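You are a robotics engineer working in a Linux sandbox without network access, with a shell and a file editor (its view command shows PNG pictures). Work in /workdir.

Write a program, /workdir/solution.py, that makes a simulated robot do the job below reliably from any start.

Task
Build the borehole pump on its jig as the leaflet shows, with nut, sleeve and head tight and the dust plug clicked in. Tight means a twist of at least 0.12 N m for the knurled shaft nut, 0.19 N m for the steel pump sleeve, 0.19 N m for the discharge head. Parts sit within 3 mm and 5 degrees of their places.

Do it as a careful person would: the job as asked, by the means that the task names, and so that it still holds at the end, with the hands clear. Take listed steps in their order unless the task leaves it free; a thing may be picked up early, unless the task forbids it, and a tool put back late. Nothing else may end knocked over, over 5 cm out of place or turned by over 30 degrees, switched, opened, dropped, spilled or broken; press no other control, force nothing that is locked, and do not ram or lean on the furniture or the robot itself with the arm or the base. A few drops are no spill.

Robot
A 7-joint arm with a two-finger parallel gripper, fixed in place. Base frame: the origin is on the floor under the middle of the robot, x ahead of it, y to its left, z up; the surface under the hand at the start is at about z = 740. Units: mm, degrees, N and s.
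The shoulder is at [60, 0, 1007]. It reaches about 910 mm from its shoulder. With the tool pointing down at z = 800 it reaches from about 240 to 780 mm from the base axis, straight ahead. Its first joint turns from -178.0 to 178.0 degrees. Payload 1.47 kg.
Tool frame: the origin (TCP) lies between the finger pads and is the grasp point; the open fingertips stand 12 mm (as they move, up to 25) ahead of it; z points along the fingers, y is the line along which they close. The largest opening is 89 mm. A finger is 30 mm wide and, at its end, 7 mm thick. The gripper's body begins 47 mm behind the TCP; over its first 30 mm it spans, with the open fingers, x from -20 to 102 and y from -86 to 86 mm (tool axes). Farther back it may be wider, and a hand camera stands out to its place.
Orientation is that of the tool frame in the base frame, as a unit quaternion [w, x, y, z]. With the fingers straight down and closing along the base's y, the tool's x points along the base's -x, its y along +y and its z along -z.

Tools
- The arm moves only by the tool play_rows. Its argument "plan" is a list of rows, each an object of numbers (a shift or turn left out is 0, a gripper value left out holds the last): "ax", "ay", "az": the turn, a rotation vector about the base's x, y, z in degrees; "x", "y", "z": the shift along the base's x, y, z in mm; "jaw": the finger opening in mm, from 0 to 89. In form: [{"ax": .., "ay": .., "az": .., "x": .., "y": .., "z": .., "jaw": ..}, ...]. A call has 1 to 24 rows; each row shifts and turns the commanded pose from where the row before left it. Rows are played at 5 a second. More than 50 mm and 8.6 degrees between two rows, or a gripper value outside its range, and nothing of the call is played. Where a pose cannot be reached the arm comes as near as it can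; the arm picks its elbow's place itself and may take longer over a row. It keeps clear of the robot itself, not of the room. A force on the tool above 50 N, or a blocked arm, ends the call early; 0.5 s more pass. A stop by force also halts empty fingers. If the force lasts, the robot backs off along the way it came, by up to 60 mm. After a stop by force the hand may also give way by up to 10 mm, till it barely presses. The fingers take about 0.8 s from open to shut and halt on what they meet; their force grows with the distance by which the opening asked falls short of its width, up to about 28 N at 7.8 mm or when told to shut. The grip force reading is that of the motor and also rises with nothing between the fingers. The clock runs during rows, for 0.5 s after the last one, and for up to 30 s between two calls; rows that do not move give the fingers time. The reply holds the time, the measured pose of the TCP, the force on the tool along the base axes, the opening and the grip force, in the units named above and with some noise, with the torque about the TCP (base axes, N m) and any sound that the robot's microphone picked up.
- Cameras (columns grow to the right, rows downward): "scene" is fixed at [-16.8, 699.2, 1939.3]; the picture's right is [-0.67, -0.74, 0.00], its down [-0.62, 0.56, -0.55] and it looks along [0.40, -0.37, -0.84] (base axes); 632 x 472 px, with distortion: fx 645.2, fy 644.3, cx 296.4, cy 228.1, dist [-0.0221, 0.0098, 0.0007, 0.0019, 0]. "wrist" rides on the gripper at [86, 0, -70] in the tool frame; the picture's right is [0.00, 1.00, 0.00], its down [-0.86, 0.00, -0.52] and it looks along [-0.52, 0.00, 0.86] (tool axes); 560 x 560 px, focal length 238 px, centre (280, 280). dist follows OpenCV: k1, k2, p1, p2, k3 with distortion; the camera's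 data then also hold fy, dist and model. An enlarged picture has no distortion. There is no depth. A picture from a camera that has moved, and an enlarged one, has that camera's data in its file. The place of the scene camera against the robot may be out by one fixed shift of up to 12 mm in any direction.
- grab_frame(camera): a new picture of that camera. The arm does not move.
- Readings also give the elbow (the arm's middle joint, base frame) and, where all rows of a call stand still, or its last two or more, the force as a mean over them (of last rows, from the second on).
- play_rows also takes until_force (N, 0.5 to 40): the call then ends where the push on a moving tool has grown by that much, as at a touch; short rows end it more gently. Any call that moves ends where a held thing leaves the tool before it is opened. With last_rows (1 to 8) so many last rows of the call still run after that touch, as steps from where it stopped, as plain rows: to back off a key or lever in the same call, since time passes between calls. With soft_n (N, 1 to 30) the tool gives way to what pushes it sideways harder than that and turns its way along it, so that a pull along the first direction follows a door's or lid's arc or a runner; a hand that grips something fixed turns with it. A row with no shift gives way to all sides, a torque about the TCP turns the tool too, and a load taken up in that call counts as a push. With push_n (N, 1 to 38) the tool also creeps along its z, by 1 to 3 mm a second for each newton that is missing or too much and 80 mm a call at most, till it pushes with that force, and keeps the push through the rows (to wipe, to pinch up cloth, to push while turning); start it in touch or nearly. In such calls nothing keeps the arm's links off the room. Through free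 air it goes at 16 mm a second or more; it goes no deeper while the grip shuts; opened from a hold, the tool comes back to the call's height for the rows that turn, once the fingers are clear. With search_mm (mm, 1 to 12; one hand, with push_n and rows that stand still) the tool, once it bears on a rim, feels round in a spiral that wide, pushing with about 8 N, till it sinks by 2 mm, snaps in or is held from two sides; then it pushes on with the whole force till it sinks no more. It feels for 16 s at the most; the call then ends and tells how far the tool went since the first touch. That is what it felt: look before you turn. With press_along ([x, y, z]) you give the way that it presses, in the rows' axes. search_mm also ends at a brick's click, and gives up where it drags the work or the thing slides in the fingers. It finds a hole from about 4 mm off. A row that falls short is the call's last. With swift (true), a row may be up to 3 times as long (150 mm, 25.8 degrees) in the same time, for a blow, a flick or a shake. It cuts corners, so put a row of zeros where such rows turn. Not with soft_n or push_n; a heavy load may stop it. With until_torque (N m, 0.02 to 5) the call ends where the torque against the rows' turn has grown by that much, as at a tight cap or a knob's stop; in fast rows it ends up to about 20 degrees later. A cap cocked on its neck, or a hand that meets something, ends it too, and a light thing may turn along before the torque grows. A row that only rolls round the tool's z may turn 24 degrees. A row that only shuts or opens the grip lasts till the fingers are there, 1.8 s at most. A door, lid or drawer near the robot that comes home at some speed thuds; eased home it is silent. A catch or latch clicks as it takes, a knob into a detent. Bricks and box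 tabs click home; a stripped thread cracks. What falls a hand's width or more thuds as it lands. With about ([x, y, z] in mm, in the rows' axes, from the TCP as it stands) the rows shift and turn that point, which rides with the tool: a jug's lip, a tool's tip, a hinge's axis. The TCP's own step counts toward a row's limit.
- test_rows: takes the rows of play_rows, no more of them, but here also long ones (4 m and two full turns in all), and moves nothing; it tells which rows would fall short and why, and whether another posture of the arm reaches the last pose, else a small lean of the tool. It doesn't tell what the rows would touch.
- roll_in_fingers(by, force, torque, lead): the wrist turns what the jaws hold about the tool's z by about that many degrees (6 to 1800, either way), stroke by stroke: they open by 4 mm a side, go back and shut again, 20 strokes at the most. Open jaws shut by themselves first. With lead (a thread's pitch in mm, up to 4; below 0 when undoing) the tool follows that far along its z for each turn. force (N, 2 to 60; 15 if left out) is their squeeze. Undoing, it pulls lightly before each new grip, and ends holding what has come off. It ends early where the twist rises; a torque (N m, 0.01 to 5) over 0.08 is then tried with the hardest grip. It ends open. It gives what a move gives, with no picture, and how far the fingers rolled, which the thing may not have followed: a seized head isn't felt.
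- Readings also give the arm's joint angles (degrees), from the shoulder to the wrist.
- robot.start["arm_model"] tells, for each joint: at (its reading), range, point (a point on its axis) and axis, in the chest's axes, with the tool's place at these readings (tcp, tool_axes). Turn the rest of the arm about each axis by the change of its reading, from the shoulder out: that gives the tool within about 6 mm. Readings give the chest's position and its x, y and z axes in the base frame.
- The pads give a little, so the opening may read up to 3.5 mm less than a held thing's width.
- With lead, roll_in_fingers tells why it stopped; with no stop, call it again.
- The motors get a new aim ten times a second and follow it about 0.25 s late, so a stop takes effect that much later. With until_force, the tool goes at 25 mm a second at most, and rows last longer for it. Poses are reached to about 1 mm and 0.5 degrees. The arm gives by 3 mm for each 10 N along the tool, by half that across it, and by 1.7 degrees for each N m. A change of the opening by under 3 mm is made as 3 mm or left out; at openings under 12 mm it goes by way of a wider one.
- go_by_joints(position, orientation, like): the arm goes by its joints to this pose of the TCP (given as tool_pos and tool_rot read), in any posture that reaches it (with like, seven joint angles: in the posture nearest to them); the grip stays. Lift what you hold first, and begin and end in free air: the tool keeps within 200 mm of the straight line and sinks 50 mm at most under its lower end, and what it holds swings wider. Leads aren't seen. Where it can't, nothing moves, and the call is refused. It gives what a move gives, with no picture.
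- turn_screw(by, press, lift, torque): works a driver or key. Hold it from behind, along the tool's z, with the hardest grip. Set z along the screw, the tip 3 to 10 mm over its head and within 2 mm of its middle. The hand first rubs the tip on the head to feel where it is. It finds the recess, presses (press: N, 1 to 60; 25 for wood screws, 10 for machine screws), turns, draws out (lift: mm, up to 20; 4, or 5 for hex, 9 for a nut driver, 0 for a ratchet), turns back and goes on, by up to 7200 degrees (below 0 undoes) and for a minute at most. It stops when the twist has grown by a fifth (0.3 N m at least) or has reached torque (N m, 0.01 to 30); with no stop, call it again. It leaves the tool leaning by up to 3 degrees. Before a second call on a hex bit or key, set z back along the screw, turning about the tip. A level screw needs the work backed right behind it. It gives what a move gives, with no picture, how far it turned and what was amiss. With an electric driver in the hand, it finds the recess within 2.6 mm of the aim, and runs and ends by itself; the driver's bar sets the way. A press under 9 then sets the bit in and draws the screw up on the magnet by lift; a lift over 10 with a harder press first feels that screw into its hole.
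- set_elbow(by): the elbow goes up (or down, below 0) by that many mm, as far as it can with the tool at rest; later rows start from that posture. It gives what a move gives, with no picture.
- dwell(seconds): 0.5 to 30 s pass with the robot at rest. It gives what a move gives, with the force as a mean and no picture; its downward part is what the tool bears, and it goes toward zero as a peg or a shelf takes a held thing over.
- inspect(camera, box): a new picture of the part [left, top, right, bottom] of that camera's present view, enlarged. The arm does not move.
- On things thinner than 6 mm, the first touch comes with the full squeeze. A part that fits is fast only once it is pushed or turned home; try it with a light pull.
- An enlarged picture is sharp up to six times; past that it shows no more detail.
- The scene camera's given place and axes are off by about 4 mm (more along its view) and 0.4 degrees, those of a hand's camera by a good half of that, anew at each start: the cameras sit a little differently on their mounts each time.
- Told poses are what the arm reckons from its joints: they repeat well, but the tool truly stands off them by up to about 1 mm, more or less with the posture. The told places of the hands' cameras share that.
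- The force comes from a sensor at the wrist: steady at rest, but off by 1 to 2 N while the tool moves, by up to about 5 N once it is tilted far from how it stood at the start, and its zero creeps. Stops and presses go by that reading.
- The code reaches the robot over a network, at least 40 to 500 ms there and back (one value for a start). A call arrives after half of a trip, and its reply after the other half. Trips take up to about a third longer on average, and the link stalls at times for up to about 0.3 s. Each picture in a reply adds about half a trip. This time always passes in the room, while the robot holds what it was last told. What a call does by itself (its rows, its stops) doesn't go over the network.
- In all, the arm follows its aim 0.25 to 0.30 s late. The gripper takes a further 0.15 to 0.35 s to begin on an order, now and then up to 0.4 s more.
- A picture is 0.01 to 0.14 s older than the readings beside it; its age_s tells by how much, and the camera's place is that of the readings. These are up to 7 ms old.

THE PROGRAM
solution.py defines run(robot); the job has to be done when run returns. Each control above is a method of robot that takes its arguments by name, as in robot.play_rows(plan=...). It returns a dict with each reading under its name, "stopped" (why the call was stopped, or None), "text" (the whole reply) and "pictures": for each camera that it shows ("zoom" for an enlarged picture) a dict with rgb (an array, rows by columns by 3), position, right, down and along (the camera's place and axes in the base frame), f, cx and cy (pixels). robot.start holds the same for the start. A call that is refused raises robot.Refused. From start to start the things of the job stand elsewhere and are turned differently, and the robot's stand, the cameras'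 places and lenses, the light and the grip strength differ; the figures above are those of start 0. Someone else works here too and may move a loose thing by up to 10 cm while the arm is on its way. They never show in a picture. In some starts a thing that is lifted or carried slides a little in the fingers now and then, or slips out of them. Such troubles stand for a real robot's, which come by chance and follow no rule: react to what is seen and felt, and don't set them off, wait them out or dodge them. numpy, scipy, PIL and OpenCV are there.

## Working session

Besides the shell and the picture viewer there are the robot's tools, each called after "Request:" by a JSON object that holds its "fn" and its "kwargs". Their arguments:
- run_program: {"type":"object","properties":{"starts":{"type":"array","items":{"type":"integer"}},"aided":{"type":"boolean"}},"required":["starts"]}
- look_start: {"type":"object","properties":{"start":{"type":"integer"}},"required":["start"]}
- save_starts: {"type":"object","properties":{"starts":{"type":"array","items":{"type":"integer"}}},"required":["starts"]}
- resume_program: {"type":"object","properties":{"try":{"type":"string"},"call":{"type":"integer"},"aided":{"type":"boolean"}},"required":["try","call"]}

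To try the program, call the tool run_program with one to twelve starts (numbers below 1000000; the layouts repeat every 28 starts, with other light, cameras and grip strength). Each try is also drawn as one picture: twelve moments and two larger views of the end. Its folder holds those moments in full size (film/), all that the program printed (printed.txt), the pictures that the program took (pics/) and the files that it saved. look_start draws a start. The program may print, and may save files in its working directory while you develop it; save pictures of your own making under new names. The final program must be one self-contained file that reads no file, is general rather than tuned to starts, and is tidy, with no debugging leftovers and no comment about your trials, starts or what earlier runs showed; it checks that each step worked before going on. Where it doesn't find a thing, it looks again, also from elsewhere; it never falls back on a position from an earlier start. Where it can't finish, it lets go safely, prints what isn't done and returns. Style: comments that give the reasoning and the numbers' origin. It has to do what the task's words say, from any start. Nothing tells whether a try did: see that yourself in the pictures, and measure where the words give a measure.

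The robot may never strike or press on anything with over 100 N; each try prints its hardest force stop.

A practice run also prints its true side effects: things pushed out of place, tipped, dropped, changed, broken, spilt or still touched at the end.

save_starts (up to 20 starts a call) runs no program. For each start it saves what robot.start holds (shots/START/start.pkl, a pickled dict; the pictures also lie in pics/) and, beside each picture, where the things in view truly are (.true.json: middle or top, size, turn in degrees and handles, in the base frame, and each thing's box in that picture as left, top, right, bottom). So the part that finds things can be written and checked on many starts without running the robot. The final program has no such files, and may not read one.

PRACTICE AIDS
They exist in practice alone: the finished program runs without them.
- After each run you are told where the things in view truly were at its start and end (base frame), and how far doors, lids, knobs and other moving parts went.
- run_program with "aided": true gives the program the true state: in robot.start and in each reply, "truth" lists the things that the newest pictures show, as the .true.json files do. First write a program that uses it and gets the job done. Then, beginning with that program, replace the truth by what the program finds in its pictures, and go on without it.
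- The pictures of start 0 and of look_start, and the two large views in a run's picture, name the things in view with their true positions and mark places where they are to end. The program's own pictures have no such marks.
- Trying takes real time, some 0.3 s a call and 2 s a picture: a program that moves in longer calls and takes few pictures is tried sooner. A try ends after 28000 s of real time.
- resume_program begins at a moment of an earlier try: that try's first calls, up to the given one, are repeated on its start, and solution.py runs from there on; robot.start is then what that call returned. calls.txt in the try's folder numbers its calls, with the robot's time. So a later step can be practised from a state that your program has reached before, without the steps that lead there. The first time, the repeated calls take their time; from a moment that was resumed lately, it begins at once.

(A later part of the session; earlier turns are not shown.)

```bash
cd /workdir; sed -n 1350,1800p solution.py
```

```text
             if settled[min(lean + 8, 180)] < thing.lean - 15 or lean == settled[lean] < thing.lean - 15]
    return sorted(leans, key=lambda lean: (settled[lean], abs(lean - settled[lean])))


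# --------------------------------------------------------------------------------------
# The job
# --------------------------------------------------------------------------------------

class Trouble(Exception):
    """A step went wrong, in a way that another attempt may mend."""


# Where the camera hovers to survey the table: (distance from the shoulder, azimuth).
SURVEY = [(560, 0), (560, 22), (560, -22), (560, -48), (360, -45), (360, 0), (360, 45), (560, 48),
          (800, 48), (800, 28), (800, 8), (800, -10), (800, -28), (800, -46)]
# Views of the jig for calibration: (heading off the azimuth, tilt, TCP height over the shaft).
JIG_VIEWS = [(0, 20, 150), (100, 25, 90), (-100, 25, 90), (-120, 0, 45), (0, 0, 45), (120, 0, 45),
             (100, 47, 50), (50, 47, 50), (-50, 47, 50), (-100, 47, 50)]

SEEN = 0.3          # edge score; a part fits at 0.4 to 0.7, a wrong place stays near 0.15
WIDTH_ERROR = 4.0   # mm; the pads give, so that the opening may read 3.5 mm short
HOME_ERROR = 2.3    # mm; measuring is good to about 1.5, and a spigot on a rim is 4 too high


@dataclass(frozen=True)
class Step:
    """One part of the leaflet. Heights are those of its foot over the table: `foot` at home,
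    `touch` where it first bears on a thread or a snap. A thread has a `lead` and a `torque`."""
    kind: str
    foot: float
    touch: float = None
    lead: float = 0.0
    torque: float = 0.0

    @property
    def bearing(self):
        return self.touch or self.foot

    @property
    def thread(self):
        """Degrees from the thread's start to its end."""
        return 360 * (self.touch - self.foot) / self.lead

    @property
    def slack(self):
        """How far off its height the part may be measured. Those without a spigot have no rim
        to land on just above their place, and so need no fine limit."""
        return HOME_ERROR + (self.kind in ("screen", "impeller", "poppet"))


STEPS = [Step("screen", 14),
         *[Step(kind, foot + 25 * stage) for stage in range(4)
           for kind, foot in (("bowl", 40), ("impeller", 45), ("diffuser", 55))],
         Step("nut", 145, 152.8, 1.25, 0.12), Step("seat", 140), Step("poppet", 161),
         Step("sleeve", 32.5, 37.2, 1.5, 0.19), Step("head", 162.5, 165.5, 1.5, 0.19),
         Step("plug", 194.7, 196)]


# Where a part that landed on a rim is tried next: (shift, spin). The fits leave about 1 mm.
PROBES = [(np.zeros(3), 0)] * 2 + [(1.4 * level(heading), spin)
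                                   for heading, spin in zip(range(0, 360, 60), (4, -4, 8, -8, 4, -4))]
ATTEMPTS = 12


class Builder:
    def __init__(self, robot):
        self.robot = robot
        self.arm, self.hand, self.scene = Arm(robot.start), Hand(robot), Scene()
        self.held = None        # the grip on the part in the fingers
        self.missing = None     # a thing that fell or is not as mapped, at its last known pose
        self.before = None      # the pump's looks when this step began
        self.turned = None      # degrees, while a part is on its thread and not yet tight
        self.tried = []         # every grip so far

    @property
    def step(self):
        return STEPS[len(self.scene.fitted)]

    # Moving about

    def load_points(self):
        return self.held.in_hand.apply(hull_points(self.held.kind)) if self.held else None

    def held_pose(self):
        return self.hand.pose * self.held.in_hand

    def abandon(self):
        """Open the jaws where they are. The part counts as missing until it is seen again."""
        self.missing = Thing(self.held.kind, self.held_pose())
        self.release(0)

    def check_grip(self):
        """The jaws are told to shut, so they close in as soon as the part has left them."""
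        if self.held and self.hand.reply["stopped"]:
            self.hand.pause()
        if self.held and self.hand.opening < self.held.width - WIDTH_ERROR:
            self.abandon()
            raise Trouble(f"the {self.missing.kind} slipped out of the fingers")

    def after_motion(self):
        """In free air a stop means that something was met or lost."""
        stopped = self.hand.reply["stopped"]
        self.check_grip()
        if stopped:
            raise Trouble(f"the move ended early: {stopped}")

    def move(self, *targets, **options):
        self.hand.move(*targets, **options)
        self.after_motion()

    def way_to(self, goal):
        return route(self.arm, self.hand.aim, self.hand.joints, goal, self.hand.opening,
                     blocks_of(self.scene), self.load_points())

    def travel(self, goal):
        way = self.way_to(goal)
        if way is None:
            raise Trouble("there is no free way")
        stops, joints = way
        if np.linalg.norm(stops[0].p - self.hand.aim.p) > 1:
            self.move(stops[0])
        for stop, posture in zip(stops[1:], joints[1:]):
            try:
                self.hand.swing(stop, posture)
            except self.robot.Refused:
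                self.hand.move(stop)
            self.after_motion()
        if np.linalg.norm(goal.p - self.hand.aim.p) > 1:
            self.move(goal)

    def carry(self, goals):
        """Carry the held part to the first of some tool poses that it can get to, low over the
        table if that can be; returns the index of that pose, or None."""
        for index, goal in enumerate(goals):
            tools = low_route(self.arm, self.scene, self.hand.aim, goal, self.hand.opening, self.load_points())
            if tools:
                self.move(*tools)
                return index
        for index, goal in enumerate(goals):
            if self.way_to(goal):
                self.travel(goal)
                return index
        return None

    # Looking

    def look_down(self, point, height=410):
        """A picture of half a metre of table from straight above, or as nearly as the arm reaches.
        The hand tilts by 15 degrees only, so that its fingers stay at the picture's rim."""
        azimuth = azimuth_of(point)
        radius = np.clip(np.linalg.norm((point - SHOULDER)[:2]), 340, 750)
        axes = hand_axes(azimuth, 15)
        camera = vec(*SHOULDER[:2], TABLE + height) + radius * level(azimuth)
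        self.travel(Pose(camera - axes @ CAMERA.p, axes))
        return self.hand.look(vec(*point[:2], TABLE), 0.6 * height)

    def survey_points(self):
        return [SHOULDER + radius * level(azimuth) for radius, azimuth in SURVEY]

    def find_jig(self):
        for height in (410, 470):
            for point in self.survey_points():
                self.scene.find_jig(self.look_down(point, height))
                if self.scene.jig:
                    return
        raise Trouble("the jig was not found")

    def calibrate(self):
        """The camera sits millimetres off its told place, more than the fits allow. Views of
        the jig from all round and from near and far give both its true mount and the jig."""
        views, matches = [], []
        for heading, tilt, height in JIG_VIEWS:
            jig = self.scene.jig
            tip = jig.p + HEIGHT["jig"] * UP
            self.travel(Pose(tip + height * UP, hand_axes(azimuth_of(tip) + heading, tilt)))
            for point, radius in ((jig.p + 20 * UP, 75), (tip - 8 * UP, 20))[:1 if height > 60 else 2]:
                views.append(self.hand.look(point, radius))
                matches.append(match_jig(views[-1], self.scene.jig))
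                self.hand.mount, self.scene.jig, _ = adjust_bundle(views, matches, self.scene.jig)
        matches = [match_jig(view, self.scene.jig) for view in views]
        self.hand.mount, self.scene.jig, errors = adjust_bundle(views, matches, self.scene.jig)
        # The jig stands on the table, so its height shows how far the arm's own heights are
        # off. From above they read half a millimetre lower than with the hand down at work.
        error = (self.scene.jig.p[2] + 0.5 - TABLE) * UP
        self.hand.shift_datum(error)
        self.scene.jig = self.scene.jig.shifted(-error)

    def survey(self):
        for point in [self.scene.jig.p] + self.survey_points()[1:]:
            self.scene.update(self.look_down(point))
        self.scene.leaflet = self.scene.leaflet_foot()

    def pump_from_above(self):
        """The pump's top as a small picture, a pixel to the millimetre."""
        view = self.look_down(self.scene.jig.p)
        square = np.dstack([*np.mgrid[-32:33, -32:33], np.zeros((65, 65))])
        return view.sample(table_tint(view), view.project(square + self.place_for(self.scene.pump_top() - TABLE).p))

    def pump_has_changed(self):
        """Whether something has come onto the pump during this step. Its many rings would fit
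        almost any part, so that has to be known before one is looked for there."""
        now, near = self.pump_from_above(), np.ones((3, 3))
        beyond = np.maximum(now - cv2.dilate(self.before, near), cv2.erode(self.before, near) - now)
        # The slightest parts, nut and screen, change some 150 pixels; noise changes under 5.
        return np.sum(beyond.max(2) > 0.2) > 30

    def viewpoints(self, point):
        """Hand poses that see a point from above and from two sides, past the pump. At these
        tilts the camera looks straight down on it, or 35 degrees off that."""
        blocks, sides = blocks_of(self.scene), []
        for tilts in ((24,), (-10, 58), (-10, 58)):
            tools = [Pose(point, hand_axes(heading, tilt)) * Pose(-back * UP)
                     for back in (120, 170, 220) for tilt in tilts for heading in range(0, 360, 30)]
            rays = np.array([tool.apply(CAMERA.p) - point for tool in tools])
            cost = rate(self.arm, tools, 89, blocks, 0) + np.linalg.norm(rays, axis=1) / 40
            cost += [6 * any(np.any(block.distance(np.linspace(point, point + ray, 12)[1:]) < 10)
                             for block in blocks) for ray in rays]
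            for side in sides[1:]:
                cost += 10 * np.maximum(unit(rays[:, :2]) @ unit(side[:2]), 0)
            for i in cheapest(cost, 8):
                if self.way_to(tools[i]):
                    sides.append(rays[i])
                    yield tools[i]
                    break

    def examine(self, kind, point, radius, groups, span):
        """The poses that fit a part near a point, seen from three sides, best first."""
        self.hand.set_jaws(89)
        views = []
        for tool in self.viewpoints(point):
            self.travel(tool)
            views.append(self.hand.look(point, radius))
        fits = fit_freely(views, kind, groups, span, self.scene.hiders()) if views else []
        return [pose for pose, score in fits if score > SEEN]

    def examine_table(self, kind, place, top):
        """Map a part that may have fallen: at rest on any side, or propped on something. If its
        ends look alike, the one that points more like `top` is taken for its upper end."""
        most = 90 if kind in SYMMETRIC else 180
        rests = {lean for lean in (90, *settled_leans(kind)) if lean <= most}
        groups = [[resting(kind, place, heading, lean) for heading in np.linspace(
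            0, 360, math.ceil(30 * math.sin(math.radians(lean)) + 1e-6), endpoint=False)]
            for lean in rests | {lean for lean in (12, 25, 155, 168) if lean < most}]
        for pose in self.examine(kind, vec(*place[:2], TABLE + 15), size_of(kind) + 35, groups, 20):
            thing = Thing(kind, flipped(kind, pose) if most < 180 and pose.axis @ top < 0 else pose, CERTAIN)
            rest = min((*rests, 180), key=lambda lean: abs(lean - thing.lean))
            over = thing.hull()[:, 2].min() - TABLE
            if abs(rest - thing.lean) < 3 and over < 2.5:
                # A part at rest is known better from its shape than from the pictures.
                exact = resting(kind, thing.middle, heading_of(thing.pose.axis), rest)
                thing.pose = exact.spun_like(thing.pose)
            if -3 < over < 30:
                self.scene.things = [other for other in self.scene.things
                                     if other.score > 0 or apart(other.middle, place) > 15]
                self.scene.add(thing)
                return

    def examine_pump(self, step):
        """Map a part that is on the pump: at home, or stuck higher up, perhaps cocked."""
        kind, home = step.kind, self.place_for(step.foot)
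        span = max(self.scene.pump_top() - home.p[2], 0)
        leans = [np.eye(3)] + [turn(15 * level(heading)) for heading in range(0, 360, 45)]
        groups = [[Pose(home.p + height * UP, lean) for lean in leans] for height in np.arange(0, span + 12, 12)]
        point = home.p + centre_of(kind) + span / 2 * UP
        for pose in self.examine(kind, point, size_of(kind) + span / 2 + 15, groups, 6):
            if pose.p[2] > home.p[2] - 8 and self.scene.on_pump(pose.p):
                self.scene.add(Thing(kind, pose, CERTAIN))
                return

    def search(self, lost):
        """Look for a part round its last place, on the pump, then all over the table."""
        kind, near, steps = lost.kind, lost.middle, STEPS[len(self.scene.fitted):]
        around = [near] + [near + 170 * level(heading) for heading in range(0, 360, 90)]
        views = [(point, 410) for point in around] \
            + [(point + shift, height) for shift, height in ((vec(-40, 70, 0), 450), (vec(30, -60, 0), 370))
               for point in self.survey_points()]

        def all_found():
            return len(self.scene.of_kind(kind)) >= sum(step.kind == kind for step in steps)

        examined = []
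        for point, height in views:
            patches = self.scene.update(self.look_down(point, height))
            for place, looks in patches:
                # A fall changes a part's outline from above, but not its colour.
                if oddness(kind, looks)[3:].sum() < 16 and all(apart(place, old) > 15 for old in examined):
                    examined.append(place)
                    self.examine_table(kind, place, lost.pose.axis)
            if point is near and not all_found() and kind == steps[0].kind and self.pump_has_changed():
                self.examine_pump(steps[0])
            if all_found():
                return
        raise Trouble(f"a {kind} is not to be found")

    # Planning grips

    def place_for(self, height):
        """The pose on the pump's axis at this height over the table."""
        return Pose(vec(*self.scene.jig.p[:2], TABLE + height), self.scene.jig.R)

    def lift_from(self, part):
        """How far a part has to rise from a pose to be free of the pump, or of its neighbours."""
        if self.scene.on_pump(part.p):
            return max(self.scene.pump_top() + ENTRY - part.p[2], 30)
        return HOVER

    def work_costs(self, tools, part, opening, without):
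        """What it costs to take or leave a part with the tool at each of these poses."""
        blocks = blocks_of(self.scene, without, self.scene.on_pump(part.p))
        return rate(self.arm, tools, opening, blocks, self.lift_from(part))

    def place_costs(self, grip, targets, without=None):
        """The cost of leaving the part at each target, and the hand's twist there."""
        tools = [grip.tool_for(target) for target in targets]
        return (self.work_costs(tools, targets[0], grip.opening(RELEASE), without),
                np.array([carry_terms(tool)[0] for tool in tools]))

    def held_costs(self, targets):
        """The cost of leaving the held part at each target. A real grip is never quite the
        planned one, and lowering stops at a touch, so 3 mm of height are forgiven."""
        return with_twist(*self.place_costs(self.held, [target.shifted(3 * UP) for target in targets]),
                          self.hand.pose)

    def best_grip(self, thing, grips, targets):
        """The cheapest grip that also serves to leave the thing at a target: (cost, grip)."""
        if not grips or not targets:
            return np.inf, None
        opening = max(grip.opening(APPROACH) for grip in grips)
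        cost = self.work_costs([grip.tool for grip in grips], thing.pose, opening, thing)
        later = {}
        for i in np.flatnonzero(np.isfinite(cost)):
            # If the thing is still there after a try, some other grip may do better.
            cost[i] += 4 * sum(grips[i].resembles(old) for old in self.tried)
            if grips[i].style not in later:
                later[grips[i].style] = self.place_costs(grips[i], targets, thing)
            cost[i] += with_twist(*later[grips[i].style], grips[i].tool).min()
        for i in cheapest(cost, 12):
            if self.way_to(grips[i].tool.shifted(self.lift_from(thing.pose) * UP)):
                return cost[i], grips[i]
        return np.inf, None

    def stations(self, without=None):
        """Bare places within easy reach, well apart, those with the most room first."""
        places = np.array([vec(*SHOULDER[:2], TABLE) + radius * level(azimuth)
                           for radius in range(380, 621, 30) for azimuth in range(-55, 56, 4)])
        room = np.min([block.distance(places) for block in blocks_of(self.scene, without)], axis=0)
        bare = cv2.erode(self.scene.bare.astype(np.uint8), np.ones((17, 17), np.uint8))
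        room *= bare[tuple(np.round((places[:, :2] - GRID_ORIGIN) / GRID).astype(int).T)]
        # The forearm needs room beside the pump as well; beyond that, a short way is best.
        merit = np.minimum(room, 130) - np.abs(apart(places, self.scene.jig.p) - 250) / 10 \
            - apart(places, without.middle if without else self.hand.pose.p) / 20
        chosen = []
        for i in np.argsort(-merit):
            if room[i] > 50 and all(apart(places[i], other) > 90 for other in chosen):
                chosen.append(places[i])
        return chosen[:6]

    # Taking hold and letting go

    def close_up(self, kind, pose):
        return self.hand.look(pose.apply(centre_of(kind)), size_of(kind) + 12)

    def lose(self, thing):
        self.scene.forget(thing)
        self.missing = thing

    def sight(self, thing, grip, span):
        """Look at a thing from where the hand is, and move a grip on it to where it is now."""
        view = self.close_up(thing.kind, grip.part)
        # From afar, the sleeve's two rims pass for each other; that makes 5 mm in its height.
        heights = (0, -5, 5) if thing.kind == "sleeve" and self.scene.on_pump(thing.pose.p) else (0,)
        pose, score = fit_part(view, thing.kind, [grip.part.shifted(height * UP) for height in heights],
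                               table_freedoms(thing), span, self.scene.hiders())
        if score < SEEN:
            self.lose(thing)
            raise Trouble(f"the {thing.kind} is not where it was")
        swivel = 0 if thing.flat else heading_of(pose.axis) - heading_of(grip.part.axis)
        motion = Pose(pose.p, turn(swivel * UP)) * Pose(-grip.part.p)
        thing.pose = pose if thing.lean < 45 else pose.spun_like(motion * grip.part)
        return replace(grip, part=thing.pose, tool=motion * grip.tool)

    def grasp(self, thing, grip):
        """Take hold of a thing. It is looked at twice on the way, as it may have been moved."""
        above = self.lift_from(thing.pose) * UP
        self.tried.append(grip)
        self.travel(grip.tool.shifted(above))
        self.hand.set_jaws(grip.opening(APPROACH))
        grip = self.sight(thing, grip, 8)
        self.move(grip.tool.shifted(above))
        self.move(grip.tool, stride=5, until_force=5)
        grip = self.sight(thing, grip, 4)
        if np.linalg.norm(grip.tool.p - self.hand.aim.p) > 1:
            self.move(grip.tool)
        self.hand.set_jaws(0)
        if abs(self.hand.opening - grip.width) > WIDTH_ERROR:
            self.hand.set_jaws(grip.opening(APPROACH))
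            self.lose(thing)
            raise Trouble(f"the jaws did not close on the {thing.kind}")
        # The jaws centre the part between them.
        closing = self.hand.pose.R[:, 1]
        self.held = replace(grip, tool=self.hand.pose,
                            part=grip.part.shifted(closing * (closing @ (self.hand.pose.p - thing.middle))))
        self.scene.forget(thing)

    def lift(self):
        """Raise the held part straight up, off the pump or to the height for carrying."""
        part = self.held_pose()
        if not self.scene.on_pump(part.p):
            underside = self.hand.pose.apply(self.load_points())[:, 2].min()
            self.move(self.hand.aim.shifted(max(TABLE + CARRY - underside, 1) * UP), stride=15)
            return
        stuck = self.hand.move(self.hand.aim.shifted(self.lift_from(part) * UP), stride=5, until_force=15)
        self.check_grip()
        if stuck:
            self.abandon()
            if self.step.lead and self.step.kind == self.missing.kind \
                    and part.p[2] < TABLE + self.step.touch + 5:
                # It has caught its thread, so it can be screwed on from there.
                self.turned = 0
            raise Trouble(f"the {self.missing.kind} is stuck on the pump")

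    def measure_held(self):
        """Find the part in the fingers: it can slide along the pads and pivot between them."""
        kind, tool, pose = self.held.kind, self.hand.pose, self.held_pose()
        view = self.close_up(kind, pose)
        x, y, z = tool.R.T
        freedoms = freedoms_of(shifts=[2 * x, 0.7 * y, 2 * z], turns=[2 * y, 0.3 * x, 0.3 * z])
        others = self.scene.hiders()
        fitted, score = fit_part(view, kind, [pose], freedoms, 4, others)
        pads = tool.apply(vec(0, 0, 15))
        # Small slides are always looked for; a wide pivot only if nothing fits well.
        for sags, most, enough in (((-3, 0, 3, 6, 9), 12, 1), ((0, 6), 90, SEEN + 0.1)):
            if score < enough:
                moved = [Pose(pads - sag * UP, turn(pitch * y)) * pose.shifted(-pads)
                         for sag in sags for pitch in range(-most, most + 1, 6)]
                far, far_score = fit_part(view, kind, moved, freedoms, 9, others)
                if far_score > score + 0.04:
                    fitted, score = far, far_score
        if score > SEEN:
            # The spin only matters on the shaft; on the table the jaws are to stay level.
            self.held = replace(self.held, tool=tool,
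                                part=fitted if self.scene.on_pump(pose.p) else fitted.spun_like(pose))
        return score > SEEN

    def hover(self, targets, lift):
        """Carry the part over the best of the targets; returns that target, or None."""
        best = [targets[i] for i in cheapest(self.held_costs(targets), 5)]
        index = self.carry([self.held.tool_for(target.shifted(lift * UP)) for target in best])
        return None if index is None else best[index]

    def lower(self, target, beyond):
```

```bash
cd /workdir; sed -n 1800,2225p solution.py
```

```text
    def lower(self, target, beyond):
        """Lower the part onto a target until it bears; returns how far above that it stands.
        A stop comes a quarter of a second late, so the last millimetres are crept."""
        def height():
            centre = centre_of(self.held.kind)
            return self.held_pose().apply(centre)[2] - target.apply(centre)[2]

        above, tool = max(height(), 4), self.held.tool_for(target)
        self.move(tool.shifted(above * UP))
        if above < 9 or not self.hand.move(tool.shifted(7 * UP), stride=5, until_force=5):
            self.check_grip()
            self.hand.move(tool.shifted(-beyond * UP), stride=1.5, until_force=5)
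        self.check_grip()
        return height()

    def release(self, rise):
        opening, self.held = self.held.opening(RELEASE), None
        self.hand.set_jaws(opening)
        if rise:
            self.move(self.hand.aim.shifted(rise * UP), stride=15)

    def set_down(self, targets):
        """Leave the held part on the table at one of the targets; returns it as a thing, or
        None if this grip can't."""
        for _ in range(2):
            target = self.hover(targets, 25)
            if target is None:
                return None
            self.measure_held()
            if np.isfinite(self.held_costs([target])[0]):
                break
        else:
            return None
        if self.lower(target, beyond=15) > 12:
            self.lift()
            self.scene.things.append(Thing("unknown", Pose(target.p), size=(60, 60)))
            raise Trouble("something is in the way on the table")
        thing = Thing(self.held.kind, target, CERTAIN)
        self.scene.things.append(thing)
        self.release(HOVER)
        return thing

    def put_aside(self):
        """Put the held part on a bare place, upright if the grip allows, else as it hangs."""
        kind, axes = self.held.kind, self.held_pose().R
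        for upright, station in itertools.product((True, False), self.stations()):
            if upright:
                thing = self.set_down(spun(Pose(station)))
            else:
                middle = station + (axis_height(kind, lean_of(axes[:, 2]), HEIGHT[kind] / 2) + 5) * UP
                hanging = Pose(-axes @ centre_of(kind), axes)
                thing = self.let_topple([pose * hanging for pose in spun(Pose(middle), 15)])
            if thing:
                return thing
        self.put_back()
        raise Trouble(f"there is no way to carry the {kind} off")

    def put_back(self):
        """Lower the held part where it is until it bears, so that it does not fall, and let go."""
        self.hand.move(self.hand.aim.shifted((TABLE - self.hand.aim.p[2]) * UP), stride=5, until_force=5)
        self.abandon()

    def let_topple(self, targets):
        """Set the held part down where it may not stay, so that it has to be looked at again."""
        thing = self.set_down(targets)
        if thing:
            self.lose(thing)
        return thing

    # Getting a part into the right grip

    def transfer(self, thing, grips, targets_at, leave):
        """Move a thing to a bare place, if it can be; `targets_at` gives its possible poses there."""
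        for station in self.stations(thing) if grips else ():
            targets = targets_at(station)
            cost, grip = self.best_grip(thing, grips, targets)
            if np.isfinite(cost):
                self.grasp(thing, grip)
                self.lift()
                left = leave(targets)
                if left is None:
                    raise Trouble(f"the {thing.kind} can't be put down with this grip")
                return left
        return None

    def stand_up(self, thing, grips):
        return self.transfer(thing, grips, lambda station: spun(Pose(station)), self.set_down)

    def turn_over(self, thing):
        """Turn a fallen part towards upright. The hand tilts through 97 degrees, so a part that
        lies on its back takes two goes, resting on its rim in between. Failing that, the part
        is moved as it lies, to where the hand has more ways to come at it."""
        for gap, lean in [*itertools.product((0, 7), righting_leans(thing)), (3, thing.lean)]:
            def targets_at(station):
                return [resting(thing.kind, station, heading, lean).shifted(gap * UP)
                        for heading in range(0, 360, 15)]
            if self.transfer(thing, grips_on_rim(thing, lean, gap), targets_at, self.let_topple):
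                return True
        return False

    def lay_sleeve_down(self, thing):
        """Lay the sleeve where the hand can take it again from either end."""
        def targets_at(station):
            poses = [resting("sleeve", station, heading, 90) for heading in range(0, 360, 15)]
            cost = self.work_costs([pose * tool_across(0, 70) for pose in poses], Pose(station),
                                   GRIPS["sleeve"][0] + APPROACH, thing)
            both = cost + np.roll(cost, len(poses) // 2)
            return [pose for pose, c in zip(poses, both) if np.isfinite(c) and c < both.min() + 2]

        top = thing.pose.axis
        laid = self.transfer(thing, grips_across(thing, True), targets_at, self.set_down)
        if laid and top @ thing.pose.axis < 0:
            laid.pose = flipped("sleeve", laid.pose)
        return laid

    def rearrange(self, thing):
        """One move that brings a thing nearer to standing free and upright, if there is one."""
        if thing.kind != "sleeve":
            return self.stand_up(thing, grips_on_top(thing, ALL_TILTS)) or (thing.lean > 6 and self.turn_over(thing))
        if thing.lean < 30:
            grips = grips_on_top(thing, TILTS)
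        else:
            grips = [] if thing.flat else grips_across(thing, thing.score < CERTAIN)
        return self.stand_up(thing, grips) or self.lay_sleeve_down(thing)

    def nudge(self, thing):
        """Push a thing that no grip reaches 45 mm towards the open with the closed fingertips, if
        that can be done. They pass just over the table, or just over the jig's plate and its bolts."""
        others, place = blocks_of(self.scene, thing), vec(*thing.middle[:2], TABLE)

        def room_at(points):
            return np.minimum(np.min([block.distance(points) for block in others], axis=0), 100)

        starts, ways = [], []
        for heading, side, tilt, low in itertools.product(range(0, 360, 20), (-90, 90), (0, 20, 40), (4, 12.5)):
            way, axes = level(heading), hand_axes(heading + side, tilt)
            behind = np.min((thing.hull() - place) @ way) - 20
            corner = axes @ vec(-15 * np.sign(tilt), 0, finger_tip(0))
            if room_at(place[None] + 45 * way) > min(room_at(place[None]) + 20, 60):
                starts.append(Pose(place + behind * way + low * UP - corner, axes))
                ways.append(way)
        if not starts:
            return False
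        cost = rate(self.arm, starts, 0, blocks_of(self.scene), HOVER) - room_at(place + 45 * np.array(ways)) / 5
        for length in (30, 58):
            cost += rate(self.arm, [start.shifted(length * way) for start, way in zip(starts, ways)], 0, others, HOVER)
        for i in cheapest(cost, 8):
            if self.way_to(starts[i].shifted(HOVER * UP)):
                self.travel(starts[i].shifted(HOVER * UP))
                self.hand.set_jaws(0)
                self.move(starts[i], stride=5, until_force=5)
                self.lose(thing)
                self.hand.move(starts[i].shifted(58 * ways[i]), stride=5, until_force=8)
                self.move(self.hand.aim.shifted(-5 * ways[i]), self.hand.aim.shifted(HOVER * UP - 5 * ways[i]))
                self.hand.set_jaws(60)
                return True
        return False

    def make_room(self, thing):
        """Move a neighbour that still stands where it was out of the hand's way, if that can be."""
        neighbours = [other for other in self.scene.things if other is not thing
                      and 0 < other.score < CERTAIN and apart(other.middle, thing.middle) < 170]
        return any(self.rearrange(other)
                   for other in sorted(neighbours, key=lambda other: apart(other.middle, thing.middle)))

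    def locate(self, kind, worth):
        """The part of a kind that is best to take. It and its neighbours are looked at afresh."""
        for _ in range(5):
            if self.missing:
                missing, self.missing = self.missing, None
                self.search(missing)
            if not self.scene.of_kind(kind):
                self.search(Thing(kind, self.scene.jig))
            old = min(self.scene.of_kind(kind), key=worth)
            if not self.scene.on_pump(old.middle):
                self.scene.update(self.look_down(old.middle))
            for thing in self.scene.of_kind(kind):
                if apart(thing.middle, old.middle) < 30:
                    return thing
            self.missing = old
        raise Trouble(f"the {kind} keeps moving")

    def fetch(self, step):
        """Take hold of a part in a grip that fits it to the pump, by way of a bare place if need be.
        Takes nothing if the part turns out to be home already."""
        def direct(thing):
            if thing.kind == "sleeve" and thing.lean > 30:
                return np.inf, None
            # Threads are turned about the tool's axis, so they need an upright hand.
            return self.best_grip(thing, grips_on_top(thing, (0,) if step.lead else TILTS),
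                                  spun(self.place_for(step.bearing)))

        def worth(thing):
            # One on the pump is in the way. Near ones get harder to take as the pump grows.
            if self.scene.on_pump(thing.middle):
                return -1
            return min(direct(thing)[0], 50) / 10 + apart(thing.middle, self.scene.jig.p) / 100 \
                + 10 * sum(apart(thing.middle, place) < 20 for place in stuck)

        stuck = []
        for _ in range(10):
            thing = self.locate(step.kind, worth)
            if self.is_home(step, thing.pose):
                self.scene.forget(thing)
                return
            cost, grip = direct(thing)
            if np.isfinite(cost):
                self.grasp(thing, grip)
                return
            if not (self.rearrange(thing) or self.nudge(thing) or self.make_room(thing)):
                stuck.append(thing.middle)
        raise Trouble(f"the {step.kind} is out of reach")

    # Fitting a part to the pump

    def is_home(self, step, pose):
        """Whether a part at this pose needs nothing more. Only turning shows a thread to be
        tight, and only its snap shows the plug to be in."""
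        return not step.lead and (step.touch is None or self.hand.snapped) \
            and apart(pose.p, self.scene.jig.p) < 3 \
            and abs(pose.p[2] - TABLE - step.foot) < step.slack and lean_of(pose.axis) < 4

    def insert(self, step):
        """Bring the held part down to where it first bears. If it lands on a rim, it is
        measured again and tried a little to each side."""
        targets = spun(self.place_for(step.bearing), 60 if step.kind == "impeller" else 10)
        target = self.hover(targets, self.scene.pump_top() + ENTRY - targets[0].p[2])
        above = np.inf
        for shift, spin in PROBES if target else ():
            # Once the stack guides the sleeve, following a picture's error would only wedge it.
            guided = step.kind == "sleeve" and above < 100
            if not (guided or self.measure_held()) or np.isinf(self.held_costs([target])[0]):
                break
            above = self.lower(Pose(target.p + shift, target.R @ turn([0, 0, spin])), beyond=4)
            if above < step.slack:
                return above
            self.move(self.hand.aim.shifted(6 * UP))
        self.lift()
        self.put_aside()
        raise Trouble(f"the {step.kind} does not go on")

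    def roll(self, step, by):
        """Turn the part in the fingers; returns how far, and whether it ended tight. 1.6 times
        the task's twist is asked for, to cover the wrist sensor's drift. Weak fingers may slip
        short of that; the reply then tells what they reached. The small nut needs twice the
        squeeze, or the pads slip before its twist is felt."""
        reply = self.hand.read(self.robot.roll_in_fingers(
            by=by, force=40 if step.kind == "nut" else 20, lead=math.copysign(step.lead, by),
            torque=step.torque * (1.6 if by > 0 else 5)))
        self.hand.aim = self.hand.pose
        stop = reply["stopped"] or ""
        if self.hand.opening < GRIPS[step.kind][0] - WIDTH_ERROR:
            self.hand.set_jaws(GRIPS[step.kind][0] + APPROACH)
            raise Trouble(f"the fingers came off the {step.kind}")
        reached = re.search(r"about (\d+\.\d+) N m", stop)
        tight = "torque asked for" in stop or (reached is not None and float(reached[1]) > 1.15 * step.torque)
        return abs(reply["fingers rolled"]), tight

    def twist(self, step):
        """A sixth of a turn with the jaws shut, which heeds no jolt. It can't force anything:
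        the pads slip at about 0.6 N m."""
        start = self.hand.aim
        self.hand.set_jaws(0)
        self.hand.move(Pose(start.p - step.lead / 6 * UP, turn(-60 * UP) @ start.R))
        self.hand.set_jaws(GRIPS[step.kind][0] + RELEASE)
        self.move(Pose(self.hand.aim.p, start.R))

    def run_down(self, step):
        """Turn a part on; returns whether it is tight.

        A part that rattles on the start of its thread also stops the turning. So stops in the
        thread's first half are helped on with a plain twist, and six in one place mean that it
        is cocked. Later ones are confirmed: by one without headway, or by two more. A part that
        spins on for half as many turns again has not caught."""
        early = late = 0
        while self.turned < 1.5 * step.thread + 360 and early < 6 and late < 3:
            rolled, stopped = self.roll(step, min(1.5 * step.thread + 450 - self.turned, 1800))
            self.turned += rolled if stopped else max(rolled, 90)
            if self.turned > step.thread / 2:
                late += stopped * (1 + (rolled < 30))
            elif stopped:
                early = 1 + early * (rolled < 30)
                self.twist(step)
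        if not late and early < 6:
            self.turned = 0
        return late > 0

    def screw(self, step):
        """Screw the part on the pump tight. If it won't go, it is undone and stays in the fingers."""
        def take_hold():
            height = max(step.touch - step.lead * self.turned / 360, step.foot)
            grip = max(grips_on_top(Thing(step.kind, self.place_for(height)), (0,)),
                       key=lambda grip: grip.tool.R[:, 1] @ self.hand.aim.R[:, 1])
            self.hand.set_jaws(grip.opening(RELEASE))
            above = max(self.hand.aim.p[2] - grip.tool.p[2], 0)
            self.move(grip.tool.shifted(above * UP), grip.tool, stride=10)
            return grip

        # The part may have slid in the fingers, so they take it anew, on the pump's axis.
        take_hold()
        if self.run_down(step):
            self.turned = None
            return
        grip = take_hold()
        # Two spare turns cover the plain twists.
        back, self.turned = self.turned + 720, None
        self.missing = Thing(step.kind, grip.part)
        while back > 90:
            back -= max(self.roll(step, -min(back, 1800))[0], 90)
        self.hand.set_jaws(0)
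        self.held = replace(grip, tool=self.hand.pose, part=self.hand.pose * grip.in_hand)
        self.missing = None
        raise Trouble(f"the {step.kind} did not run down its thread")

    def press_plug(self, step):
        """Push the plug home with the closed fingertips, no harder than it takes to snap."""
        tips = self.place_for(step.touch + HEIGHT["plug"] + finger_tip(0)).p
        tool = Pose(tips, hand_axes(azimuth_of(tips), 0))
        self.travel(tool.shifted(15 * UP))
        self.hand.set_jaws(0)
        self.hand.move(tool.shifted(-4 * UP), stride=1.5, until_force=3)
        for push in (24, 34):
            if not self.hand.snapped:
                self.hand.play([self.hand.aim] * 16, push_n=push)
                self.hand.aim = self.hand.pose
        self.move(self.hand.aim.shifted(40 * UP))
        self.hand.set_jaws(60)

    def seen_home(self, step):
        """Whether a picture from just above shows the part in its place."""
        home = self.place_for(step.foot)
        view = self.close_up(step.kind, home)
        freedoms = freedoms_of(shifts=np.diag([1.5, 1.5, 2]), turns=np.eye(3)[:2] * 2)
        pose, score = fit_part(view, step.kind, [home, home.shifted(4 * UP)], freedoms, 3,
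                               self.scene.hiders())
        return score > SEEN and self.is_home(step, pose)

    def fit(self, step):
        """One attempt at one step of the leaflet."""
        if self.held:
            self.put_aside()
        if self.turned is None:
            self.fetch(step)
            if self.held is None:
                return
            self.lift()
            if self.insert(step) < -HOME_ERROR and step.lead and step.kind in SYMMETRIC:
                # The ends look alike, but only one takes the thread; the other slides on past it.
                self.lift()
                thing = self.put_aside()
                thing.pose = flipped(step.kind, thing.pose)
                raise Trouble(f"the {step.kind} was upside down")
            self.abandon()
        home = True
        if step.lead:
            self.turned, self.missing = self.turned or 0, None
            self.screw(step)
        else:
            self.move(self.hand.aim.shifted((15 if step.foot < 100 else 30) * UP), stride=15)
            if step.kind == "plug":
                self.press_plug(step)
            home = self.seen_home(step)
        self.hand.move(self.hand.aim.shifted(self.lift_from(self.hand.aim) * UP), stride=20)
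        if not home:
            raise Trouble(f"the {step.kind} is not seen to be home")
        self.missing = None

    # The whole job

    def back_off(self):
        """Get the hand up and out of whatever it was at."""
        if self.held:
            self.lift()
        else:
            self.hand.move(self.hand.aim.shifted(self.lift_from(self.hand.aim) * UP), stride=15)

    def persist(self, action, *arguments):
        """Try an action again after each trouble; the last trouble is passed on."""
        for attempt in range(1, ATTEMPTS + 1):
            try:
                if attempt > 1:
                    self.back_off()
                return action(*arguments)
            except (Trouble, self.robot.Refused) as trouble:
                if attempt == ATTEMPTS:
                    raise

    def prepare(self):
        for action in (self.find_jig, self.calibrate, self.survey):
            self.persist(action)

    def assemble(self):
        for step in STEPS[len(self.scene.fitted):]:
            self.before = self.persist(self.pump_from_above)
            self.hand.snapped = False
            self.persist(self.fit, step)
            self.scene.fitted.append((step.kind, self.place_for(step.foot)))

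    def retire(self):
        """End with an empty hand, well clear of everything."""
        troubles = (Trouble, self.robot.Refused)
        with suppress(*troubles):
            if self.held:
                self.lift()
                self.put_aside()
        if self.held:
            self.put_back()
        with suppress(*troubles):
            self.back_off()
            self.look_down(self.survey_points()[0])


def run(robot):
    builder = Builder(robot)
    try:
        builder.prepare()
        builder.assemble()
        print("The pump is built: nut, sleeve and head are tight, and the plug has clicked in.")
    except Exception as trouble:
        left = ", ".join(step.kind for step in STEPS[len(builder.scene.fitted):])
        print(f"Giving up, because {trouble}. Not fitted: {left}.")
    builder.retire()
```

```bash
cd /workdir/dev; cat ed.py; cat mk.sh; grep -n "DBG" m*.py | cut -c1-200; ls /workdir | head -30; grep -h -i "calib" /workdir/*/0*/*/log.txt /workdir/*/0*/log.txt 2>/dev/null | tail -20 | cut -c1-220
```

```text
def sub(f,a,b,n=1):
    s=open(f).read(); assert s.count(a)>=1,(f,a); open(f,'w').write(s.replace(a,b) if n==0 else s.replace(a,b,n))
def between(f,a,b,new):
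    s=open(f).read(); i=s.index(a); j=s.index(b,i) if b else len(s); open(f,'w').write(s[:i]+new+s[j:])
#!/bin/bash
cd /workdir/dev; cat m1_base.py m2_vision.py m3_hand.py m4_find.py m5_plan.py m6_cal.py m6b_grip.py m7_job.py m8_pick.py "$@" > ../solution.py
m3_hand.py:110:        if reply.get('heard') or (reply.get('stopped') and 'as much as was asked' not in reply['stopped']): print('  !!', reply['t'], reply.get('heard'), reply.get('stopped'), self.pose
m7_job.py:134:                print('  carry', index, len(tools), (self.hand.joints - self.arm.solve([goal])[0][0]).round())  # DBG
m7_job.py:138:                print('  HIGH CARRY')  # DBG
m7_job.py:180:        print('cal', self.hand.mount.p, rotvec(self.hand.mount.R), self.scene.jig.p, heading_of(self.scene.jig.R[:, 0]), errors)  # DBG
m7_job.py:203:        print('  change', (beyond.max(2) > 0.2).sum())  # DBG
m7_job.py:234:        for view in views if fits else (): dbg(view, kind, fits[0][0], 'examine', point, [(round(s, 2), round(lean_of(p.axis))) for p, s in fits[:6]], fits[0][0].p)  # DBG
m7_job.py:285:            print('  patches', [(p[:2], l) for p, l in patches])  # DBG
m8_pick.py:80:        dbg(view, thing.kind, pose, 'sight', score, pose.p - grip.part.p)  # DBG
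m8_pick.py:92:        print('  pick', thing.kind, thing.pose.p, round(thing.lean), grip.style, carry_terms(grip.tool).round())  # DBG
m8_pick.py:147:        dbg(view, kind, fitted, 'held', score, far_score, fitted.p - pose.p, rotvec(fitted.R @ pose.R.T))  # DBG
m8_pick.py:173:        print('  lower', self.held_pose().p - target.p)  # DBG
m8_pick.py:309:                print('  nudge', thing.kind, thing.middle, starts[i].p, ways[i], carry_terms(starts[i]).round())  # DBG
m8_pick.py:412:        print('  roll', reply["fingers rolled"], self.hand.pose.p, self.hand.opening, reply["stopped"])  # DBG
m8_pick.py:498:        dbg(view, step.kind, pose, 'placed', score, pose.p - home.p, lean_of(pose.axis))  # DBG
m8_pick.py:548:                print('TROUBLE', self.robot.n, trouble)  # DBG
m8_pick.py:555:        print(collections.Counter(t.kind for t in self.scene.things))  # DBG
m8_pick.py:559:            save(self, len(self.scene.fitted))  # DBG
m8_pick.py:580:    robot = Counting(robot)  # DBG
m8_pick.py:586:        print('DONE'); say('DONE')  # DBG
m8_pick.py:588:        print('FAILED', traceback.format_exc()); say('FAILED', repr(trouble)[:80])  # DBG
dev
mont.py
pics
runs
shots
solution.py
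start0
```

```bash
cd /workdir; ls runs | tail -5; ls runs/058* | head; for f in $(find runs -name log.txt -newer runs/045* 2>/dev/null | head -60); do grep -A1 '^cal ' $f | head -2 | tr '\n' ' ' | cut -c1-220; echo; done | grep -v '^$' | tail -25
```

```text
057_start95
058_start112
058_start95
058_start96
058_start97
runs/058_start112:
calls.txt
ck_0.pkl
ck_1.pkl
ck_10.pkl
ck_11.pkl
ck_12.pkl
ck_13.pkl
ck_14.pkl
ck_15.pkl
cal [ 0.92 -0.82 -2.07] [-0.03 -0.05 -0.07] [596.13 -50.02 739.79] -0.009801270150251866 [0.15 0.18 0.15 0.2  0.15 0.16 0.16 0.18 0.17 0.15 0.13 0.15 0.17 0.12 0.18 0.13 0.2 ] Counter({'impeller': 4, 'bowl': 4, 'diffuser
cal [-1.99 -0.44  4.42] [ 0.03  0.19 -0.25] [594.2   50.9  739.41] 0.2628727152438166 [0.17 0.22 0.21 0.17 0.13 0.19 0.21 0.14 0.14 0.15 0.22 0.2  0.17 0.2  0.16 0.16 0.16] Counter({'bowl': 4, 'diffuser': 4, 'impeller': 
cal [ 0.3  -1.75  3.57] [-0.31  0.15  0.04] [595.89 151.88 739.43] -0.008338764809860658 [0.41 0.32 0.32 0.25 0.35 0.22 0.19 0.24 0.43 0.24 0.27 0.21 0.24 0.34 0.27 0.31 0.34] Counter({'diffuser': 4, 'bowl': 4, 'impeller
cal [-1.94  0.09  0.39] [-0.14  0.28  0.04] [595.01  -0.32 739.37] 0.004352660745980842 [0.15 0.22 0.23 0.2  0.21 0.17 0.2  0.14 0.17 0.2  0.27 0.13 0.36 0.2  0.18 0.12 0.15] Counter({'impeller': 4, 'bowl': 4, 'diffuser'
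cal [ 0.26 -2.31 -4.14] [-0.14  0.03  0.1 ] [594.57 -49.5  739.73] -0.12046697586364694 [0.14 0.15 0.23 0.15 0.14 0.18 0.19 0.16 0.14 0.11 0.14 0.11 0.18 0.2  0.19 0.1  0.22] Counter({'impeller': 4, 'bowl': 4, 'diffuser'
cal [ 0.16 -0.72 -3.15] [-0.16  0.01  0.06] [ 594.44 -149.78  739.51] 0.0259547858791475 [0.11 0.13 0.14 0.17 0.13 0.19 0.21 0.15 0.17 0.16 0.18 0.17 0.18 0.11 0.13 0.11 0.13] Counter({'bowl': 4, 'impeller': 4, 'diffuser
cal [-0.71 -2.71 -2.84] [0.03 0.14 0.3 ] [594.34  49.1  739.37] -0.04633461676798409 [0.11 0.16 0.24 0.16 0.17 0.16 0.19 0.14 0.14 0.22 0.15 0.16 0.17 0.2  0.14 0.14 0.14] Counter({'bowl': 4, 'diffuser': 4, 'impeller': 4
cal [-3.08  0.9  -0.63] [ 0.07 -0.29  0.09] [595.06 -50.21 739.05] -0.17851765484463417 [0.23 0.17 0.19 0.23 0.19 0.23 0.24 0.23 0.22 0.18 0.16 0.39 0.22 0.16 0.21 0.19 0.25] Counter({'diffuser': 4, 'impeller': 4, 'bowl'
cal [-1.6  -0.4  -3.46] [-0.17 -0.03  0.14] [ 595.22 -150.09  739.19] 0.06066580268951734 [0.18 0.2  0.25 0.19 0.21 0.21 0.18 0.19 0.14 0.17 0.17 0.11 0.3  0.15 0.18 0.19 0.28] Counter({'bowl': 4, 'impeller': 4, 'diffuse
cal [-0.23  1.21 -6.34] [-0.18  0.11  0.02] [594.45  49.17 739.25] -0.08776857134650955 [0.14 0.21 0.27 0.28 0.14 0.19 0.16 0.25 0.16 0.19 0.26 0.24 0.21 0.21 0.14 0.13 0.14] Counter({'bowl': 4, 'diffuser': 4, 'impeller'
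cal [ 2.24  1.11 -1.11] [-0.15 -0.16 -0.25] [ 595.48 -151.01  739.22] 0.11828946848936427 [0.12 0.16 0.11 0.14 0.15 0.14 0.14 0.15 0.15 0.15 0.18 0.2  0.22 0.23 0.18 0.14 0.21] Counter({'bowl': 4, 'impeller': 4, 'diffuse
cal [ 0.12 -2.07 -1.13] [-0.35  0.15  0.05] [595.1   50.89 739.2 ] -0.05734019985767109 [0.32 0.13 0.19 0.17 0.2  0.19 0.22 0.15 0.13 0.1  0.13 0.17 0.16 0.17 0.13 0.17 0.1 ] Counter({'impeller': 4, 'diffuser': 4, 'bowl'
cal [1.13 1.57 8.23] [-0.26  0.03  0.17] [594.71 -50.11 739.21] -0.10746521641153538 [0.2  0.24 0.17 0.16 0.18 0.17 0.13 0.17 0.23 0.13 0.18 0.16 0.21 0.23 0.32 0.16 0.3 ] Counter({'bowl': 4, 'diffuser': 4, 'impeller': 4
cal [-2.49  1.95  0.09] [ 0.07  0.2  -0.36] [ 595.42 -150.55  739.24] 0.14170871098409338 [0.12 0.13 0.14 0.15 0.13 0.16 0.15 0.16 0.17 0.11 0.25 0.17 0.14 0.11 0.16 0.14 0.16] Counter({'impeller': 4, 'bowl': 4, 'diffuse
cal [-1.19  0.18 -3.45] [-0.1  -0.05 -0.14] [594.98 -49.53 739.31] 0.022063227560084823 [0.24 0.16 0.19 0.15 0.21 0.16 0.19 0.19 0.25 0.12 0.16 0.14 0.18 0.26 0.25 0.19 0.17] Counter({'diffuser': 4, 'bowl': 4, 'impeller'
cal [ 0.08 -1.96 -0.81] [-0.33  0.17  0.07] [595.24  50.9  738.95] -0.07743986825780036 [0.15 0.16 0.14 0.16 0.16 0.18 0.21 0.14 0.15 0.14 0.14 0.21 0.21 0.18 0.16 0.23 0.13] Counter({'impeller': 4, 'diffuser': 4, 'bowl'
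cal [-1.17 -1.    2.5 ] [-0.07 -0.26  0.11] [595.26  50.08 739.29] -0.1297979815014612 [0.21 0.15 0.13 0.22 0.15 0.16 0.18 0.13 0.1  0.19 0.14 0.26 0.2  0.12 0.19 0.1  0.12] Counter({'impeller': 4, 'bowl': 4, 'diffuser':
cal [-1.2   2.39  0.85] [-0.06  0.04  0.13] [595.21 -49.17 740.  ] 0.09589322705116382 [0.3  0.28 0.26 0.19 0.12 0.2  0.19 0.19 0.15 0.24 0.17 0.14 0.27 0.14 0.22 0.24 0.27] Counter({'bowl': 4, 'impeller': 4, 'diffuser':
cal [-0.08  0.14 -1.78] [-0.19 -0.19 -0.11] [595.01  49.89 739.33] 0.0037464969970498535 [0.14 0.14 0.12 0.23 0.15 0.19 0.23 0.14 0.13 0.38 0.18 0.2  0.2  0.39 0.25 0.36 0.13] Counter({'bowl': 4, 'diffuser': 4, 'impeller
```

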